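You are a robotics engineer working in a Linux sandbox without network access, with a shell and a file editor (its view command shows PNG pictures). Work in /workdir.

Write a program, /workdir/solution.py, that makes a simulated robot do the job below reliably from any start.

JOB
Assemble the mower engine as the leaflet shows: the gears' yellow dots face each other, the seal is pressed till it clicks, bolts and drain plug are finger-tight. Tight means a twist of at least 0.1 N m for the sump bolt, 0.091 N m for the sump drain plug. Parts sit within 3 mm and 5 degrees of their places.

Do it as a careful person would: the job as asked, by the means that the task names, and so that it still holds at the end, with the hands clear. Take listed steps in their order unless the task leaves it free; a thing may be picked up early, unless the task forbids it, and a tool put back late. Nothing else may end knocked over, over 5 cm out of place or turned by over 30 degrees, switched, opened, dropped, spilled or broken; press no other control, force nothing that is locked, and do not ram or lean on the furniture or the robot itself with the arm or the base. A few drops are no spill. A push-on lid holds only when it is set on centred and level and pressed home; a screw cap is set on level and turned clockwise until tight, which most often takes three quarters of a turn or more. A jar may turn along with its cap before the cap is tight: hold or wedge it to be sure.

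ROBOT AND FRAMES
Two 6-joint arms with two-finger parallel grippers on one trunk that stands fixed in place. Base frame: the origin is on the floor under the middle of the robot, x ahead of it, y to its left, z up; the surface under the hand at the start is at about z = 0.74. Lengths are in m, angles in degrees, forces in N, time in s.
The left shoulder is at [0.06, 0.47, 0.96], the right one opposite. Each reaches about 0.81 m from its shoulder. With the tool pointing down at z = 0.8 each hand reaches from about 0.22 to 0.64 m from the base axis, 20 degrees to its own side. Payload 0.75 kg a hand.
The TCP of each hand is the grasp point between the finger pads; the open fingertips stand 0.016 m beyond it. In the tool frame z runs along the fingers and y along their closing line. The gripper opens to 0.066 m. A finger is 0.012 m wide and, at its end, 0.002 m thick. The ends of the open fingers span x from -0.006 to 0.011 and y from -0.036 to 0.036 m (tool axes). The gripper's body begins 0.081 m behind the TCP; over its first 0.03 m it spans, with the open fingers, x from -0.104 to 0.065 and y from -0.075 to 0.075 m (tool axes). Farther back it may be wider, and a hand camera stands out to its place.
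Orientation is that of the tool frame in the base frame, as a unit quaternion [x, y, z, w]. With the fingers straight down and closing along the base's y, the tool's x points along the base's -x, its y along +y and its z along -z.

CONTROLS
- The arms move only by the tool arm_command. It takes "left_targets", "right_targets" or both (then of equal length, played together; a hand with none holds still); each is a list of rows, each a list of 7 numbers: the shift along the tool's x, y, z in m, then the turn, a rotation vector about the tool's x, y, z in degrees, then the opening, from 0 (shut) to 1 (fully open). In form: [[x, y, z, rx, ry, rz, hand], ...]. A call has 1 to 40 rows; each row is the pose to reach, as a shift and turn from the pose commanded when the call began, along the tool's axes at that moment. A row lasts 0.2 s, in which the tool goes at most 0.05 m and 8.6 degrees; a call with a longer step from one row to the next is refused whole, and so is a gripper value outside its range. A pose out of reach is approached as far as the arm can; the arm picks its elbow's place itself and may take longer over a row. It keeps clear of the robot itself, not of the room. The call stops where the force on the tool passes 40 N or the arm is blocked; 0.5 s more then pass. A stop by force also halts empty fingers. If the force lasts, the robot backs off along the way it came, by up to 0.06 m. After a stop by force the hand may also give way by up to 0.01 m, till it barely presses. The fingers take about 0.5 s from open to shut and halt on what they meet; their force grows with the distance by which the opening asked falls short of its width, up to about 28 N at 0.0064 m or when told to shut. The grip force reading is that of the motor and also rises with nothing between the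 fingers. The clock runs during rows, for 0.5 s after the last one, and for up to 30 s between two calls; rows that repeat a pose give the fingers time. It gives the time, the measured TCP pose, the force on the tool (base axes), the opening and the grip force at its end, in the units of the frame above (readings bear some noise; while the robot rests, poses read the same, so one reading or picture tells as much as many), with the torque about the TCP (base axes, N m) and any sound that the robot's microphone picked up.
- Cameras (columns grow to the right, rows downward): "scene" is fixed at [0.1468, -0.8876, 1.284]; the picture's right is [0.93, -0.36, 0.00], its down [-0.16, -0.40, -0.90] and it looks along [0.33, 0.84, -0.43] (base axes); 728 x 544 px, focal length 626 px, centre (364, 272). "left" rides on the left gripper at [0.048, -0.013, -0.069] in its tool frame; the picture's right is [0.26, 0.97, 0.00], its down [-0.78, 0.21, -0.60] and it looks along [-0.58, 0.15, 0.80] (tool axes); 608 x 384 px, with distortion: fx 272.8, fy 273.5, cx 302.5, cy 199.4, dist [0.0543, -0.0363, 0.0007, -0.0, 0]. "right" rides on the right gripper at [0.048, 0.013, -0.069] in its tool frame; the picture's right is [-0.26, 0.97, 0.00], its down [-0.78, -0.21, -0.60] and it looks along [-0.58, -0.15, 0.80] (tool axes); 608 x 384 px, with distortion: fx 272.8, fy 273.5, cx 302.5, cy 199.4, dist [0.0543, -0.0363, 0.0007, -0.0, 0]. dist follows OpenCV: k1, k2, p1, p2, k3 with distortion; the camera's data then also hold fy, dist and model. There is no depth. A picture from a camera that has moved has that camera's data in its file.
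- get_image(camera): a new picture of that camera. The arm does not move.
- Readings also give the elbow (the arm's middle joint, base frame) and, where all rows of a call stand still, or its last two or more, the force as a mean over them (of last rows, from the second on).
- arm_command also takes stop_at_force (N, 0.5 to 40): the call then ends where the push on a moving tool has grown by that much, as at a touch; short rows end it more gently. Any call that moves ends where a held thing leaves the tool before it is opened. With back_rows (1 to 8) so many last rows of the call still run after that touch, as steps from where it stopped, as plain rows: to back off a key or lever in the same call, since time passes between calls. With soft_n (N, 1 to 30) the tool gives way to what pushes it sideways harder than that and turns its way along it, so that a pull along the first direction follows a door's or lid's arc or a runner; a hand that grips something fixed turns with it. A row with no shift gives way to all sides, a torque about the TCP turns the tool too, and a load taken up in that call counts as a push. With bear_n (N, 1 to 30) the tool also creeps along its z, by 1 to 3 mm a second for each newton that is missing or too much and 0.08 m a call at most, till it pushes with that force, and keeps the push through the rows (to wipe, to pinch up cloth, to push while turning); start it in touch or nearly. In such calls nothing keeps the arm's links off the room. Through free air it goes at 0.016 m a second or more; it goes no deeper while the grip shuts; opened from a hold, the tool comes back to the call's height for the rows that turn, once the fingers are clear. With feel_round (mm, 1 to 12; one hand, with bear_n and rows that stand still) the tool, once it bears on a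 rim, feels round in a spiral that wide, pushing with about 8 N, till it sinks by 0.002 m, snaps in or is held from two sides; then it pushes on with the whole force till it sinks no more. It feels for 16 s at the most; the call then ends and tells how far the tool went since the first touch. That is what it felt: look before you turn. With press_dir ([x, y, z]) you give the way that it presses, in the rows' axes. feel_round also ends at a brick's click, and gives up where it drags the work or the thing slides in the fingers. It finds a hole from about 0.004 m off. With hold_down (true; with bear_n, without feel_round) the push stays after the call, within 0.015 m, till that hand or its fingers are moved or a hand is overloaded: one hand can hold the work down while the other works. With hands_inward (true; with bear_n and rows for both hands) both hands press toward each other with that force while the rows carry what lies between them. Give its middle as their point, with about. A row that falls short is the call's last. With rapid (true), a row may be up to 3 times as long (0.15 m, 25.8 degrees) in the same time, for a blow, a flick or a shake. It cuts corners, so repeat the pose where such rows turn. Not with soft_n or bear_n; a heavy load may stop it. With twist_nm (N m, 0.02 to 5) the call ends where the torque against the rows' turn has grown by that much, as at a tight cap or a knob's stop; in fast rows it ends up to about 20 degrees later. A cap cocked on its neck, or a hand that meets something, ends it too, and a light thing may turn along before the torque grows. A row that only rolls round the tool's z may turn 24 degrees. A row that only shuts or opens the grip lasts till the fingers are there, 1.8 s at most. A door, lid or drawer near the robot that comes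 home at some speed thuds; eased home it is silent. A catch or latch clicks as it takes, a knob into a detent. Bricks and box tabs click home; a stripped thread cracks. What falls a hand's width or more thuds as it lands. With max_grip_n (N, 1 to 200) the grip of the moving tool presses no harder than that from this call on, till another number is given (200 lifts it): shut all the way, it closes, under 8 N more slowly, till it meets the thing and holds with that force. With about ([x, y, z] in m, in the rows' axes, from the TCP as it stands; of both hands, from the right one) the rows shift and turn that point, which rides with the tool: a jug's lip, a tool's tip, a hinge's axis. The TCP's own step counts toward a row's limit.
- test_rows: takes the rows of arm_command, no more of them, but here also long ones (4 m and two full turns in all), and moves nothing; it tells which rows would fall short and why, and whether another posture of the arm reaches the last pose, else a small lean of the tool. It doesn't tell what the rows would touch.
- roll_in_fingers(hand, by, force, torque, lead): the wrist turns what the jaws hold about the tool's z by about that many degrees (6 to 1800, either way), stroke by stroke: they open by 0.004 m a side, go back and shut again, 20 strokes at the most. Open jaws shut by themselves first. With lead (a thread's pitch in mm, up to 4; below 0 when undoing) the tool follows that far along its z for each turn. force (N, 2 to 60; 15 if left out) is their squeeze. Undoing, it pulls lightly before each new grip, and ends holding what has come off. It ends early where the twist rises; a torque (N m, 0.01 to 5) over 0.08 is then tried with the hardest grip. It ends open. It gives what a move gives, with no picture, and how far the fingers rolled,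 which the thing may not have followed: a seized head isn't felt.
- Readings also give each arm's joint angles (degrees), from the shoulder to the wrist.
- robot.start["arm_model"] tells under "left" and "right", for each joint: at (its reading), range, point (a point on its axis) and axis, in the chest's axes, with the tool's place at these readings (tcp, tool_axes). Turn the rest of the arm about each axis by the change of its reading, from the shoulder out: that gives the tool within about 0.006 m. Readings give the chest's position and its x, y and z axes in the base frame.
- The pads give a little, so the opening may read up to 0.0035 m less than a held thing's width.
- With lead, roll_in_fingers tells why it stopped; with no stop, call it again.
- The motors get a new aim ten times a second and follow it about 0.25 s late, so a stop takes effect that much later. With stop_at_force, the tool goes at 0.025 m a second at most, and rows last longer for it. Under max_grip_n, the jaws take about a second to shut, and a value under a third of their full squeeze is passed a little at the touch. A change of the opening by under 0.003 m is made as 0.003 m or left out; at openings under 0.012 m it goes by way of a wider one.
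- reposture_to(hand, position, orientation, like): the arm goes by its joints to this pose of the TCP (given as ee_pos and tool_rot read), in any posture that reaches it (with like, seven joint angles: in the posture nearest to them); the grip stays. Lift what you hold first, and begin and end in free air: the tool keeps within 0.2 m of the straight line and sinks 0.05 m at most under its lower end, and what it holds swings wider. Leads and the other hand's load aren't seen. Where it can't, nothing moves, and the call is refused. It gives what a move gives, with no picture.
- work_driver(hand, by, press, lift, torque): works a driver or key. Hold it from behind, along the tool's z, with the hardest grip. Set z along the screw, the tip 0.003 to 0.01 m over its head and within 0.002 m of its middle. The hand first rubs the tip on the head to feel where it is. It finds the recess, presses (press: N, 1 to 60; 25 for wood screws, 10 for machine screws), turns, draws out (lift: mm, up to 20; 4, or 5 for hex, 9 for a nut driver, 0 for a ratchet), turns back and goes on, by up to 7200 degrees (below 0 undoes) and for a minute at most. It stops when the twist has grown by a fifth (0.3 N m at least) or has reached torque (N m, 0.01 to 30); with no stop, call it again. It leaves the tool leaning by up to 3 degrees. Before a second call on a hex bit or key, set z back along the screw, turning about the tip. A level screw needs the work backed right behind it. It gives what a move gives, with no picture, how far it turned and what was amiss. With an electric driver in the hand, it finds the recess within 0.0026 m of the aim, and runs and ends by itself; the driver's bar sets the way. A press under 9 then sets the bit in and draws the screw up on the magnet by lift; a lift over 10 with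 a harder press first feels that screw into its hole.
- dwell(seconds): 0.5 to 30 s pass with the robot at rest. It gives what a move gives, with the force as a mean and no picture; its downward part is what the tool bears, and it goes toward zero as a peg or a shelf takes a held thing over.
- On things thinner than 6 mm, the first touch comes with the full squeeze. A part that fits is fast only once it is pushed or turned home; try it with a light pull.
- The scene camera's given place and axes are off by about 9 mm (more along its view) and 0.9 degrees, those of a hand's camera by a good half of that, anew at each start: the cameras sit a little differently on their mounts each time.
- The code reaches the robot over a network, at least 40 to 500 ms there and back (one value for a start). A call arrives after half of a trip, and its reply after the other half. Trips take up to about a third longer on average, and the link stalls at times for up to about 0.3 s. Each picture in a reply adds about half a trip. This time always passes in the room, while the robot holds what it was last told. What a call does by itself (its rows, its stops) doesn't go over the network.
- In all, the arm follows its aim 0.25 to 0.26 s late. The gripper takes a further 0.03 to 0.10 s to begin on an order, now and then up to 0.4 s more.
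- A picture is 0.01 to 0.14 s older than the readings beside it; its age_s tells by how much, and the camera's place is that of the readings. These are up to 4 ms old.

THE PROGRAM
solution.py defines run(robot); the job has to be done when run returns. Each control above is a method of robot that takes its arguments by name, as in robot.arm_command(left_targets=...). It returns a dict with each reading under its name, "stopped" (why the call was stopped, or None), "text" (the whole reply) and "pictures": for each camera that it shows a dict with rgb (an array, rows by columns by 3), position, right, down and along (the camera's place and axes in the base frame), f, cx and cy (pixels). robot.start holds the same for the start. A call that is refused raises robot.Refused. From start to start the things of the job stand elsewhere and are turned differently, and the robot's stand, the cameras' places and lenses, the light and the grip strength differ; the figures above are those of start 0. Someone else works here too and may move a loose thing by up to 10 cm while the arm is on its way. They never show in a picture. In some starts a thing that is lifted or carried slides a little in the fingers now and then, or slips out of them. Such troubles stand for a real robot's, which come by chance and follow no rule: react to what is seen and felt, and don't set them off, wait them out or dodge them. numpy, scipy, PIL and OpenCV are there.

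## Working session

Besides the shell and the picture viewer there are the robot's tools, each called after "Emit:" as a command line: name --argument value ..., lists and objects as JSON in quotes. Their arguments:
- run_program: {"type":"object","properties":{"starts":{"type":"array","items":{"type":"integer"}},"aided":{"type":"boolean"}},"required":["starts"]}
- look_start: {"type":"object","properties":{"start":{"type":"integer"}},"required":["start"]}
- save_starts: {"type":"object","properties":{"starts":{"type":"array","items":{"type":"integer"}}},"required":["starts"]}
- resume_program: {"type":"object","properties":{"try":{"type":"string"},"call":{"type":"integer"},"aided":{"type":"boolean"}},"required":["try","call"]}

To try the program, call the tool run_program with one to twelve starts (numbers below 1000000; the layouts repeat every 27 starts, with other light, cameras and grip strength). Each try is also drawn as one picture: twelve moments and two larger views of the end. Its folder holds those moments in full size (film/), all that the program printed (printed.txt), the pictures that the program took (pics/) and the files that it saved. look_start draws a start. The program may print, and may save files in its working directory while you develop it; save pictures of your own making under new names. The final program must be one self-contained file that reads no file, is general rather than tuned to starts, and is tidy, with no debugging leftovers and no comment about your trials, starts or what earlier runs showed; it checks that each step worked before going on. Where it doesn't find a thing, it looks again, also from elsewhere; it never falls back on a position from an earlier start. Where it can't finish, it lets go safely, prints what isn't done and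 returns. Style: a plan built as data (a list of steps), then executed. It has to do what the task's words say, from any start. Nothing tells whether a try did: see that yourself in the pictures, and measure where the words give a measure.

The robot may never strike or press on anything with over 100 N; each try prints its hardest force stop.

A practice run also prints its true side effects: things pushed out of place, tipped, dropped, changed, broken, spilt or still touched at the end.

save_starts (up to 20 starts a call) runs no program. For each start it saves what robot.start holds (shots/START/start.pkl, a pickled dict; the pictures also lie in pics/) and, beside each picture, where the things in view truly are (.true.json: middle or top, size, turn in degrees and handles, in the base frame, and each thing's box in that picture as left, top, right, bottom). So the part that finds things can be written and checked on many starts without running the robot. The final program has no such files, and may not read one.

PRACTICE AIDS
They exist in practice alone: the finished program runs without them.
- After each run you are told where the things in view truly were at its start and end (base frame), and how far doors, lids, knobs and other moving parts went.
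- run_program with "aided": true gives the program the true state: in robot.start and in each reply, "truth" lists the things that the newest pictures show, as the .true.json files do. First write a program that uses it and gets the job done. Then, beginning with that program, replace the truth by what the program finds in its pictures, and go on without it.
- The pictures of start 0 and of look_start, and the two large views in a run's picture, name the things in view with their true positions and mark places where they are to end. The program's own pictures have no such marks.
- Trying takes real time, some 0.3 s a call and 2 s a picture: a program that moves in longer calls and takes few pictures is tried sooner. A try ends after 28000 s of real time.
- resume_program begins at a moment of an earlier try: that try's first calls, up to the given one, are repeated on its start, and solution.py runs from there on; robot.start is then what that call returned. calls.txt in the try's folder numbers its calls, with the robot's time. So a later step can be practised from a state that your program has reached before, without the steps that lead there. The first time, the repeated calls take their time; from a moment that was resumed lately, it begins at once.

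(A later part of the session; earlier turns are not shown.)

View /workdir/v/a.png

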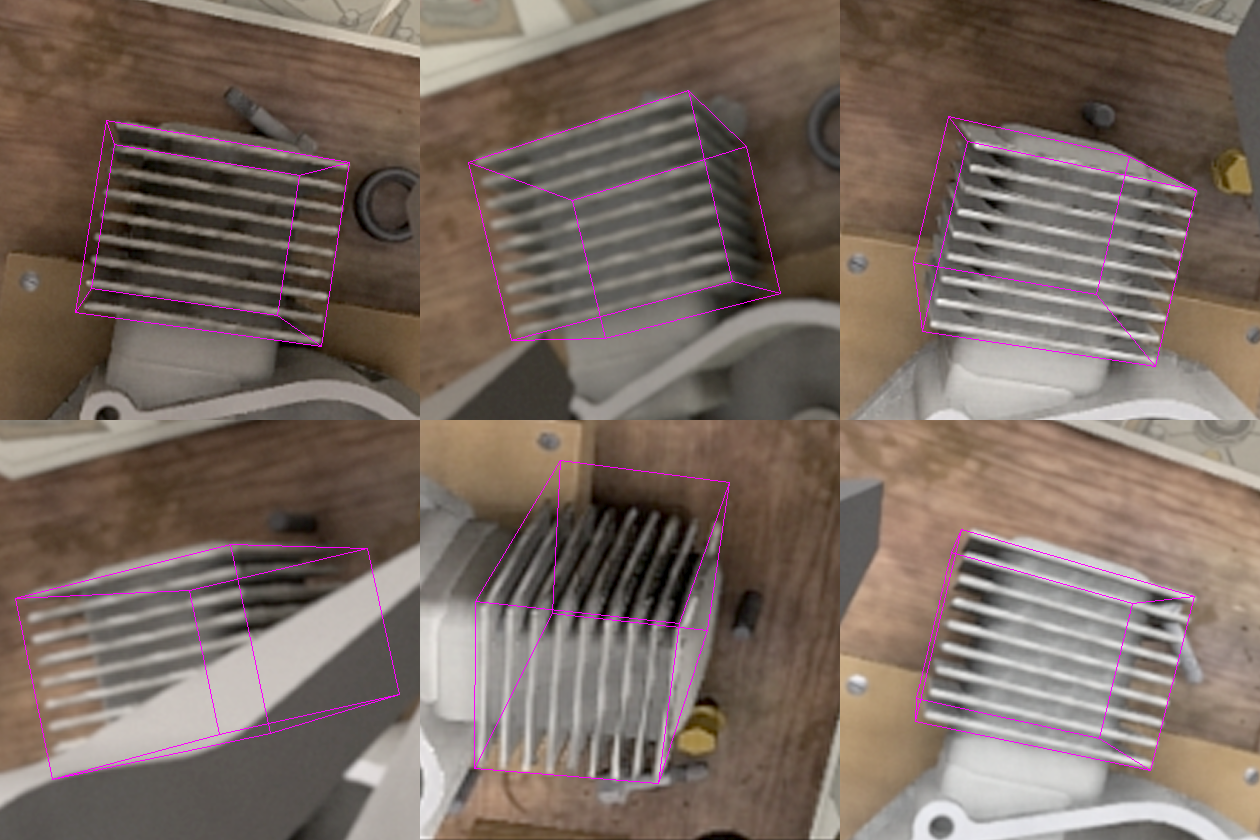

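```bash
cd /workdir; wc -l dev/src/*.py
```

```text
   206 dev/src/a_base.py
   189 dev/src/b_camera.py
   290 dev/src/c_arm.py
    16 dev/src/d_survey.py
   266 dev/src/e_shapes.py
   187 dev/src/f_fit.py
   306 dev/src/g_find.py
   164 dev/src/h_room.py
   105 dev/src/i_plan.py
   624 dev/src/j_shop.py
  2353 total
```

```bash
cd /workdir/dev/src; cat a_base.py c_arm.py
```

```text
"""Assembles the bottom end of a mower engine as its leaflet shows.

The robot first calibrates both arms on the grain of the bench and maps the parts by fitting
edge models to its hand cameras' pictures. Then it works through PLAN. Each part is looked at
again before it is taken, measured in the fingers, set in and checked on its seat.

Lengths are in metres and angles in radians, but for the shapes, which are drawn in millimetres.
Poses are 4 x 4 matrices in the robot's base frame.
"""
import copy
import functools
import itertools
from collections import Counter, namedtuple

import cv2
import numpy as np
from scipy.spatial.transform import Rotation

MM = 1e-3
DEG = np.pi / 180
BENCH, BENCH_SIZE = 0.74, np.array([0.6, 1.0])
UP = np.array([0.0, 0.0, 1.0])


class Trouble(Exception):
    """A step did not go as it should."""


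# ---------------------------------------------------------------------------- geometry

def rot_x(a):
    c, s = np.cos(a), np.sin(a)
    return np.array([[1, 0, 0], [0, c, -s], [0, s, c]])


def rot_y(a):
    c, s = np.cos(a), np.sin(a)
    return np.array([[c, 0, s], [0, 1, 0], [-s, 0, c]])


def rot_z(a):
    c, s = np.cos(a), np.sin(a)
    return np.array([[c, -s, 0], [s, c, 0], [0, 0, 1]])


def rot(vector):
    return cv2.Rodrigues(np.asarray(vector, float))[0]


def rotvec(matrix):
    return Rotation.from_matrix(matrix).as_rotvec()


def pose(position=(0, 0, 0), rotation=None):
    T = np.eye(4)
    T[:3, 3] = position
    if rotation is not None:
        T[:3, :3] = rotation
    return T


def inverse(T):
    return pose(-T[:3, :3].T @ T[:3, 3], T[:3, :3].T)


def carry(T, points):
    return np.asarray(points) @ T[:3, :3].T + T[:3, 3]


def shifted(T, by):
    return pose(T[:3, 3] + by, T[:3, :3])


def nudged(T, step):
    """T moved by step[:3] and turned about its own origin by step[3:], in base axes."""
    return pose(T[:3, 3] + step[:3], rot(step[3:]) @ T[:3, :3])


def turned(T, rotation, point):
    """T turned about a point."""
    return pose(point + rotation @ (T[:3, 3] - point), rotation @ T[:3, :3])


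def gap(A, B):
    """The nudge that takes A to B."""
    return np.r_[B[:3, 3] - A[:3, 3], rotvec(B[:3, :3] @ A[:3, :3].T)]


def norm(v):
    return np.linalg.norm(v, axis=-1)


def unit(v):
    return v / np.maximum(norm(v), 1e-12)[..., None]


def wrap(a, period=2 * np.pi):
    return (a + period / 2) % period - period / 2


def bearing(v):
    return np.arctan2(v[1], v[0])


def level(a):
    return np.array([np.cos(a), np.sin(a), 0.0])


def lean(T):
    return np.arccos(np.clip(T[2, 2], -1, 1))


def righting(axis, to=UP):
    """The smallest rotation that takes axis to another direction."""
    normal = np.cross(axis, to)
    return rot(unit(normal) * np.arctan2(norm(normal), axis @ to))


def tool_axes(heading, pitch=0.0):
    """Fingers down, the camera facing along heading, the tips swung that way by pitch."""
    return rot_z(heading) @ rot_y(-pitch) @ np.diag([-1.0, 1.0, -1.0])


# ---------------------------------------------------------------------------- kinematics

class Chain:
    """The six joints of one arm: waist, shoulder, elbow, forearm roll, wrist, tool roll."""

    UPPER, BEND, FORE, HAND = np.hypot(0.3, 0.06), np.arctan2(0.06, 0.3), 0.3, 0.1997
    FLANGE = np.array([[0.0, 0, 1], [0, 1, 0], [-1, 0, 0]])
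    LOW = np.array([-170, -95, 22, -150, 9, -168]) * DEG
    HIGH = np.array([170, 70, 165, 150, 120, 168]) * DEG

    def __init__(self, side, shoulder):
        self.side, self.shoulder = side, shoulder

    def links(self, q, longer=(0.0, 0.0)):
        """The tool's pose, and each joint's axis and a point on it."""
        s = self.side
        waist = rot_z(s * q[0])
        elbow = self.shoulder + (waist @ rot_y(q[1] + self.BEND))[:, 2] * (self.UPPER + longer[0])
        fore = waist @ rot_y(q[1] + q[2] - np.pi / 2)
        wrist = elbow + fore[:, 0] * (self.FORE + longer[1])
        rolled = fore @ rot_x(s * q[3])
        hand = rolled @ rot_y(q[4]) @ rot_x(s * q[5])
        axes = np.array([s * UP, waist[:, 1], waist[:, 1], s * fore[:, 0], rolled[:, 1], s * hand[:, 0]])
        points = np.array([self.shoulder, self.shoulder, elbow, wrist, wrist, wrist])
        return pose(wrist + hand[:, 0] * self.HAND, hand @ self.FLANGE), axes, points

    def forward(self, q):
        return self.links(q)[0]

    def jacobian(self, q, point=None):
        T, axes, points = self.links(q)
        return np.vstack([np.cross(axes, (T[:3, 3] if point is None else point) - points).T, axes.T])

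    def weight(self, q, burden=0.0):
        """The torque on each joint of the arm's own weight, and of so many kilograms in its fingers."""
        T, axes, points = self.links(q)
        torque = np.zeros(6)
        for mass, centre, joints in ((0.8, (points[1] + points[2]) / 2, 2), (0.6, (points[2] + points[3]) / 2, 3),
                                     (0.7, carry(T, [-0.01, 0, -0.12]), 6), (burden, carry(T, [0, 0, 0.01]), 6)):
            arm = centre - points
            torque[:joints] += (9.81 * mass * (axes[:, 1] * arm[:, 0] - axes[:, 0] * arm[:, 1]))[:joints]
        return torque

    def strain(self, q, T, burden):
        """The weight's torque on the shoulder, for stacks of joint angles with their poses."""
        elbow = self.UPPER * np.sin(q[..., 1] + self.BEND)
        wrist = elbow + self.FORE * np.sin(q[..., 1] + q[..., 2])
        offset = T[..., :2, 3] - self.shoulder[:2]
        tool = offset[..., 0] * np.cos(q[..., 0]) + offset[..., 1] * np.sin(self.side * q[..., 0])
        return 9.81 * (0.7 * elbow + 0.72 * wrist + (0.28 + burden) * tool)

    def backward(self, T):
        """The joint angles for a pose or a stack of poses, elbow up; not numbers out of reach."""
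        w = T[..., :3, 3] - T[..., :3, 2] * self.HAND - self.shoulder
        d = np.where((norm(w) > 0.1) & (norm(w) < self.UPPER + self.FORE), norm(w), np.nan)
        heading = np.arctan2(w[..., 1], w[..., 0])
        at_shoulder = np.arccos((self.UPPER ** 2 + d * d - self.FORE ** 2) / (2 * self.UPPER * d))
        at_elbow = np.arccos((self.UPPER ** 2 + self.FORE ** 2 - d * d) / (2 * self.UPPER * self.FORE))
        shoulder = np.arctan2(norm(w[..., :2]), w[..., 2]) - at_shoulder - self.BEND
        elbow = np.pi - at_elbow + self.BEND
        c, s, dip = np.cos(heading), np.sin(heading), shoulder + elbow - np.pi / 2
        fore = np.stack([c * np.cos(dip), s * np.cos(dip), -np.sin(dip), -s, c, 0 * c,
                         c * np.sin(dip), s * np.sin(dip), np.cos(dip)], -1).reshape(*d.shape, 3, 3)
        M = fore @ T[..., :3, :3] @ self.FLANGE.T
        return np.stack([self.side * heading, shoulder, elbow, self.side * np.arctan2(M[..., 1, 0], -M[..., 2, 0]),
                         np.arccos(np.clip(M[..., 0, 0], -1, 1)), self.side * np.arctan2(M[..., 0, 1], M[..., 0, 2])], -1)

    def leeway(self, q):
        """How far the joint nearest to the end of its range is from it."""
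        return np.nan_to_num(np.minimum(q - self.LOW, self.HIGH - q).min(-1), nan=-1.0)

    def from_reply(self, reply, hand):
        """Joint angles that fit all of a reply's rounded readings best."""
        q = np.array(reply[hand + '_joint angles'])[[0, 1, 3, 4, 5, 6]] * DEG
        read = pose(reply[hand + '_ee_pos'], Rotation.from_quat(reply[hand + '_tool_rot']).as_matrix())
        T, _, points = self.links(q)
        at_elbow = self.jacobian(q, points[2])[:3] * [1, 1, 0, 0, 0, 0]
        scale = np.repeat([1e4, 8e2], 3)
        A = np.vstack([self.jacobian(q) * scale[:, None], at_elbow * 1e4, np.eye(6) * 1.6e3])
        b = np.r_[gap(T, read) * scale, (reply[hand + '_elbow'] - points[2]) * 1e4, np.zeros(6)]
        return q + np.linalg.lstsq(A, b, rcond=None)[0]




# ---------------------------------------------------------------------------- arms

OPEN, SHOULDER = 66 * MM, np.eye(6)[1]
FINGER = np.array([(9.0, 0, 15.2), (-0.3, 0, 14.9), (-1.7, 0, 13.2), (8.8, 2.1, 14.2), (-1.2, 2.1, 13.6),
                   (-22.8, 5.9, -45.5), (20, 5, -40), (20.6, 27.7, -44.4), (-14, 24, -45),
                   (-26, 8, -60), (14, 8, -60), (15, 30, -60), (-18, 30, -60)]) * MM


def finger_corners(width):
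    """The corners of the two fingers in the tool's frame."""
    return [(FINGER + [0, width / 2, 0]) * [1, side, 1] for side in (1, -1)]


def eased(count):
    return [t * t * (3 - 2 * t) for t in np.arange(1, count + 1) / count]


class Arm:
    """One arm with its camera. Its poses are true ones, by way of the calibrated errors."""

    # joint zeros, camera's place and turn, give under weight, base's place and lean, link lengths
    SPREAD = np.r_[np.array([0.7, 0.7, 0.7, 4, 3, 2]) * DEG, [5 * MM] * 3, np.array([0.5, 0.5, 0.1]) * DEG,
                   np.array([0.1, 0.15, 0.1]) * DEG, [2 * MM] * 3, [0.3 * DEG] * 2, [1 * MM] * 2]
    # how far a joint trails its aim, how much it gives to a N m, and how its resting place scatters
    PLAY = np.array([0.15, 0.75, 0.38, 0.15, 0.17, 0.15]) * DEG
    GIVE = np.array([0, 0.195, 0.08, 0.5, 0.5, 0]) * DEG
    SPRING = np.array([1.3, 0.26, 0.14, 3, 0.8, 3]) * DEG
    SCATTER = np.array([0.06, 0.1, 0.11, 0.08, 0.13, 0.1]) * DEG
    # the torque (N m) against which the shoulder still rises freely
    STRENGTH = 9.35

    def __init__(self, robot, hand):
        self.robot, self.hand = robot, hand
        self.side = -1 if hand == 'left' else 1
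        self.chain = Chain(self.side, np.array([0.06, -0.47 * self.side, 0.96]))
        self.errors, self.tips, self.wood, self.clicks = np.zeros(len(self.SPREAD)), np.eye(4), None, 0
        self.read(robot.start)
        self.mount = inverse(self.chain.forward(self.q)) @ View(robot.start['pictures'][hand]).T
        self.aim, self.sure, self.opening, self.burden = self.q.copy(), False, OPEN, 0.0
        self.leads = np.array([-self.PLAY, self.PLAY])

    def read(self, reply):
        self.q = self.chain.from_reply(reply, self.hand)
        self.width = reply[self.hand + '_gripper_width']
        self.force = np.array(reply[self.hand + '_contact_force'])
        self.clicks += any(sound in str(reply.get('heard')) for sound in ('snap', 'click'))
        return reply

    def hand_pose(self, q, e):
        bent = q + e[:6] + np.r_[0, e[12:14], 0, e[14], 0] * self.chain.weight(q)
        T = turned(self.chain.links(bent, e[20:22])[0], rot([e[18], e[19], 0]), self.chain.shoulder)
        return shifted(T, e[15:18])

    def camera_pose(self, q, errors=None):
        e = self.errors if errors is None else errors
        return self.hand_pose(q, e) @ nudged(self.mount, e[6:12])

    def tool_pose(self, q):
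        return self.hand_pose(q, self.errors) @ self.tips

    @property
    def tool(self):
        return self.tool_pose(self.q)

    @property
    def strained(self):
        return self.chain.strain(self.q, self.tool, self.burden) > self.STRENGTH

    def joints_for(self, T):
        """The readings at which the tool truly has this pose; None out of reach."""
        q = self.rough_joints(T)
        if self.chain.leeway(q) < -5 * DEG:
            return None
        for _ in range(3):
            q = q + np.linalg.solve(self.chain.jacobian(q + self.errors[:6]), gap(self.tool_pose(q), T))
        return q if self.chain.leeway(q) > 0 and norm(gap(self.tool_pose(q), T)) < 1e-4 else None

    def rough_joints(self, T):
        moved = T.copy()
        moved[..., :3, 3] -= self.errors[15:18] + T[..., :3, 2] * self.tips[2, 3]
        return self.chain.backward(moved) - self.errors[:6]

    def sag(self, q):
        """The joints give twice as much to a load as to the weight that their motors know of."""
        return -self.GIVE * self.chain.weight(q, 2 * self.burden)

    def rows_between(self, a, b):
        way = gap(self.chain.forward(a), self.chain.forward(b))
        rolls_only = np.abs(a - b)[:5].max() < 1e-9
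        return max(norm(way[:3]) / 0.042, norm(way[3:]) / ((18 if rolls_only else 7.5) * DEG), np.abs(a - b).max() / (18 * DEG), 1e-6)

    def bridged(self, aims):
        """These aims, with more between those that are too far apart for one row."""
        return [q for a, b in zip([self.aim, *aims], aims) for q in np.linspace(a, b, int(self.rows_between(a, b) / 1.1) + 2)[1:]]

    def send(self, aims, opening=None, **options):
        """Plays joint aims as rows; says whether all of them ran."""
        aims, opening = self.bridged(aims), self.opening if opening is None else opening
        for first in range(0, len(aims), 40):
            back = inverse(self.chain.forward(self.aim))
            steps = [back @ self.chain.forward(q) for q in aims[first:first + 40]]
            rows = [[*map(float, T[:3, 3]), *map(float, rotvec(T[:3, :3]) / DEG), float(np.clip(opening / OPEN, 0, 1))]
                    for T in steps]
            self.reply = self.read(self.robot.arm_command(**{self.hand + '_targets': rows}, **options))
            self.aim, self.opening = aims[first:first + 40][-1], opening
            trace(self)  #dev
            if self.reply['stopped'] or 'out of reach' in self.reply['text']:
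                self.aim, self.sure = self.q + self.sag(self.q), False
                return False
        return True

    def resume(self):
        """Makes the commanded pose known again after a stop."""
        if not self.sure:
            self.aim = self.q + self.sag(self.q)
            T = self.chain.forward(self.aim)
            try:
                self.read(self.robot.reposture_to(hand=self.hand, position=T[:3, 3].tolist(),
                                                  orientation=Rotation.from_matrix(T[:3, :3]).as_quat().tolist()))
                self.sure = True
            except self.robot.Refused:
                pass

    def follow(self, path, extra=0.0, free=True, **options):
        """Leads the joints through these readings, each by as much as its friction asks."""
        self.resume()
        steps = np.diff([self.q, *path], axis=0)
        travel = np.abs(steps).sum(0)
        lead, aims = self.leads.mean(0), []
        for q, step in zip(path, steps):
            lead = np.where((travel > 0.04 * DEG) & (step != 0), np.where(step > 0, self.leads[1], self.leads[0]), lead)
            aims.append(q + self.sag(q) + lead + extra)
        ran = self.send(aims, **options)
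        if ran and free:
            short = np.clip(path[-1] - self.q, -0.5 * DEG, 0.5 * DEG) * (travel > 1.5 * DEG)
            self.leads += short * (0.15 * (self.leads == lead) + 0.1)
        return ran

    def paced(self, way, pace):
        """Rows along a close-set way of readings, with a gentle start and end."""
        rows = np.cumsum([0, *map(self.rows_between, way, way[1:])])
        count = int(rows[-1] / pace) + 4
        speeds = np.minimum(np.minimum(np.arange(count), np.arange(count)[::-1]) + 0.7, 3)
        return list(np.array([np.interp(np.cumsum(speeds) / speeds.sum() * rows[-1], rows, joint) for joint in np.transpose(way)]).T)

    def ladder(self, q):
        """Readings from these straight up, or up by the shoulder where the arm cannot."""
        rungs = [q]
        while len(rungs) < 15:
            higher = self.joints_for(shifted(self.tool_pose(rungs[-1]), UP * 15 * MM))
            steady = higher is not None and np.abs(higher - rungs[-1]).max() < 12 * DEG and higher[2] > min(rungs[-1][2], 28 * DEG)
            rungs.append(higher if steady else rungs[-1] - SHOULDER * 1.5 * DEG)
        return rungs

    def lift(self, rise):
        self.resume()
        self.follow(self.paced(self.ladder(self.q)[:int(rise / (15 * MM) + 1.8)], 0.25))

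    def readings(self, poses):
        path = [self.joints_for(T) for T in poses]
        if any(q is None for q in path):
            raise Trouble('the %s arm does not reach' % self.hand)
        return path

    def glide(self, T, speed=0.06, free=True):
        """Goes in a straight line to this pose."""
        self.resume()
        start = self.tool
        way = gap(start, T)
        rows = int(max(norm(way[:3]), norm(way[3:]) * 0.2) / speed / 0.2) + 2
        return self.follow(self.readings([nudged(start, way * t) for t in eased(rows)]), free=free)

    def settle(self, T, point, slack, patience):
        """Trims the pose till it is within slack of T, as seen at a point, by the joints that do it best.

        The rows of slack weigh a nudge. As the joints come to rest by chance, the slack grows with the tries.
        """
        in_tool, extra = carry(inverse(T), point), np.zeros(6)
        for attempt in range(4 * patience):
            here = self.tool @ pose(in_tool)
            miss = slack @ gap(here, T @ pose(in_tool))
            if norm(miss) < 1 + (attempt / patience) ** 2:
                return
            J = slack @ self.chain.jacobian(self.q + self.errors[:6], here[:3, 3])
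            options, stiff = [], self.chain.strain(self.q, here, self.burden) > self.STRENGTH + 0.4
            for chosen in np.array(list(itertools.product((0, 1), repeat=6)))[1:]:
                A = J * chosen
                step = np.linalg.solve(A.T @ A + np.eye(6) / (10 * DEG) ** 2, A.T @ miss)
                if step[1] >= 0 or not stiff:
                    options.append((norm(miss - A @ step) ** 2 + ((A * self.SCATTER) ** 2).sum(), step))
            goal = self.q + min(options, key=lambda option: option[0])[1]
            if not self.follow([goal], extra):
                break
            extra = 0.8 * extra + 0.35 * np.clip(goal - self.q, -0.4 * DEG, 0.4 * DEG)
        raise Trouble('the %s arm is held up' % self.hand)

    def arc(self, q, point):
        """The nudge of a point of the tool, and the joints' turn, as the shoulder alone lifts it by a metre."""
        nudge = self.chain.jacobian(q + self.errors[:6], point)[:, 1]
        return nudge / nudge[2], SHOULDER / nudge[2]

    def poise(self, T, point, slack, height=3 * MM):
        """Settles just above a pose, on the arc along which the shoulder alone takes a point of the tool down to it."""
        q, = self.readings([T])
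        nudge, turn = self.arc(q, point)
        above, upward = self.tool_pose(q + turn * height), np.eye(6)[2]
        self.glide(above, 0.03)
        self.settle(above, point + nudge[:3] * height, slack @ (np.eye(6) - np.outer(nudge - upward, upward)), 10)

    def dip(self, depth):
        """Goes down by the shoulder alone, which strays least."""
        turn = self.arc(self.q, self.tool[:3, 3])[1]
        self.follow([self.q - turn * depth * t for t in eased(6)], free=False)

    def bear(self, T, force, rows=4):
        """Leans on what the tool touches at this pose with a straight force."""
        self.resume()
        q, = self.readings([T])
        torque = self.chain.jacobian(q + self.errors[:6])[:3].T @ force
        aim = q + self.sag(q) + self.SPRING * torque + self.PLAY * np.tanh(self.SPRING * torque / self.PLAY)
        return self.send([self.aim + (aim - self.aim) * t for t in eased(rows)] + [aim])

    def shove(self, T, most, stray=np.inf):
        """Leans on what lies under the tool, harder whenever it sinks no more, till the tool is down at this pose, strays or clicks."""
        clicks = self.clicks
        for force in range(2, most + 1, 3):
            before = np.inf
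            while 0 < (height := self.tool[2, 3] - T[2, 3]) < before - 0.5 * MM:
                ran, before = self.bear(shifted(T, UP * height), -UP * force), height
                note('bear', force, gap(T, self.tool) / SCALE, self.force)  #dev
                if not ran or norm(gap(T, self.tool)[:2]) > stray or self.clicks > clicks:
                    return

    def relax(self):
        self.bear(self.tool, np.zeros(3), 3)

    def haul(self, T):
        """Lifts a heavy load to the height of this pose and draws it in till the shoulder has strength to spare.

        Far out the shoulder only creeps, so the elbow does the lifting.
        """
        across = np.cross(UP, unit((T[:3, 3] - self.chain.shoulder) * [1, 1, 0]))
        kept, free = np.vstack([np.r_[across, 0, 0, 0], np.eye(6)[2:]]), [0, 2, 3, 4, 5]
        for _ in range(250):
            below = T[2, 3] - self.tool[2, 3]
            if not self.strained and below < 12 * MM:
                return
            for rise in (30 * MM, 10 * MM, 0, -10 * MM):
                q, goal = self.q.copy(), shifted(T, UP * min(rise - below, 0))
                for _ in range(3):
                    q[free] += np.linalg.solve((kept @ self.chain.jacobian(q))[:, free], kept @ gap(self.tool_pose(q), goal))
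                if self.chain.leeway(q) > -3 * DEG:
                    break
            aim = q + self.sag(q) - SHOULDER * 2.3 * DEG
            if not self.send([self.aim + (aim - self.aim) * t for t in eased(6)] + [aim] * 24):
                break
            note('haul', self.q / DEG, self.tool[2, 3] - T[2, 3], float(self.chain.strain(self.q, self.tool, self.burden)))  #dev
        raise Trouble('the %s arm cannot lift its load' % self.hand)

    def grip(self, opening):
        self.send([self.aim] * 3, opening)

    def pinch(self, width):
        """Shuts the fingers softly. Once they are on their way it asks for a little more, or the motor would add a jolt."""
        self.grip(width + 5 * MM)
        # The fingers' zero drifts, and they go to whole millimetres.
        width += MM * (self.width < width + 4.78 * MM)
        self.opening = width + 0.6 * MM
        rows = [[0, 0, 0, 0, 0, 0.2, width / OPEN]] + [[0] * 6 + [self.opening / OPEN]] * 3
        self.reply = self.read(self.robot.arm_command(**{self.hand + '_targets': rows}))
        self.sure = self.sure and not self.reply['stopped']

    def roll(self, angle, opening, **options):
        """Sets the fingers, then rolls them clockwise; says whether they got all the way."""
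        return self.send([self.aim] * 2 + [self.aim + np.eye(6)[5] * self.side * angle], opening, **options)

    def look(self):
        view = View(self.robot.get_image(camera=self.hand)['pictures'][self.hand])
        seen = self.chain.backward(view.T @ inverse(self.mount))
        if np.abs(seen - self.q).max() > 0.06 * DEG:
            self.q = seen
        view.arm, view.q, view.width = self, self.q.copy(), self.width
        return self.place(view)

    def place(self, view):
        view.tool, view.T = self.tool_pose(view.q), self.camera_pose(view.q)
        view.hide([carry(view.tool, corners) for corners in finger_corners(view.width)])
        return view
```

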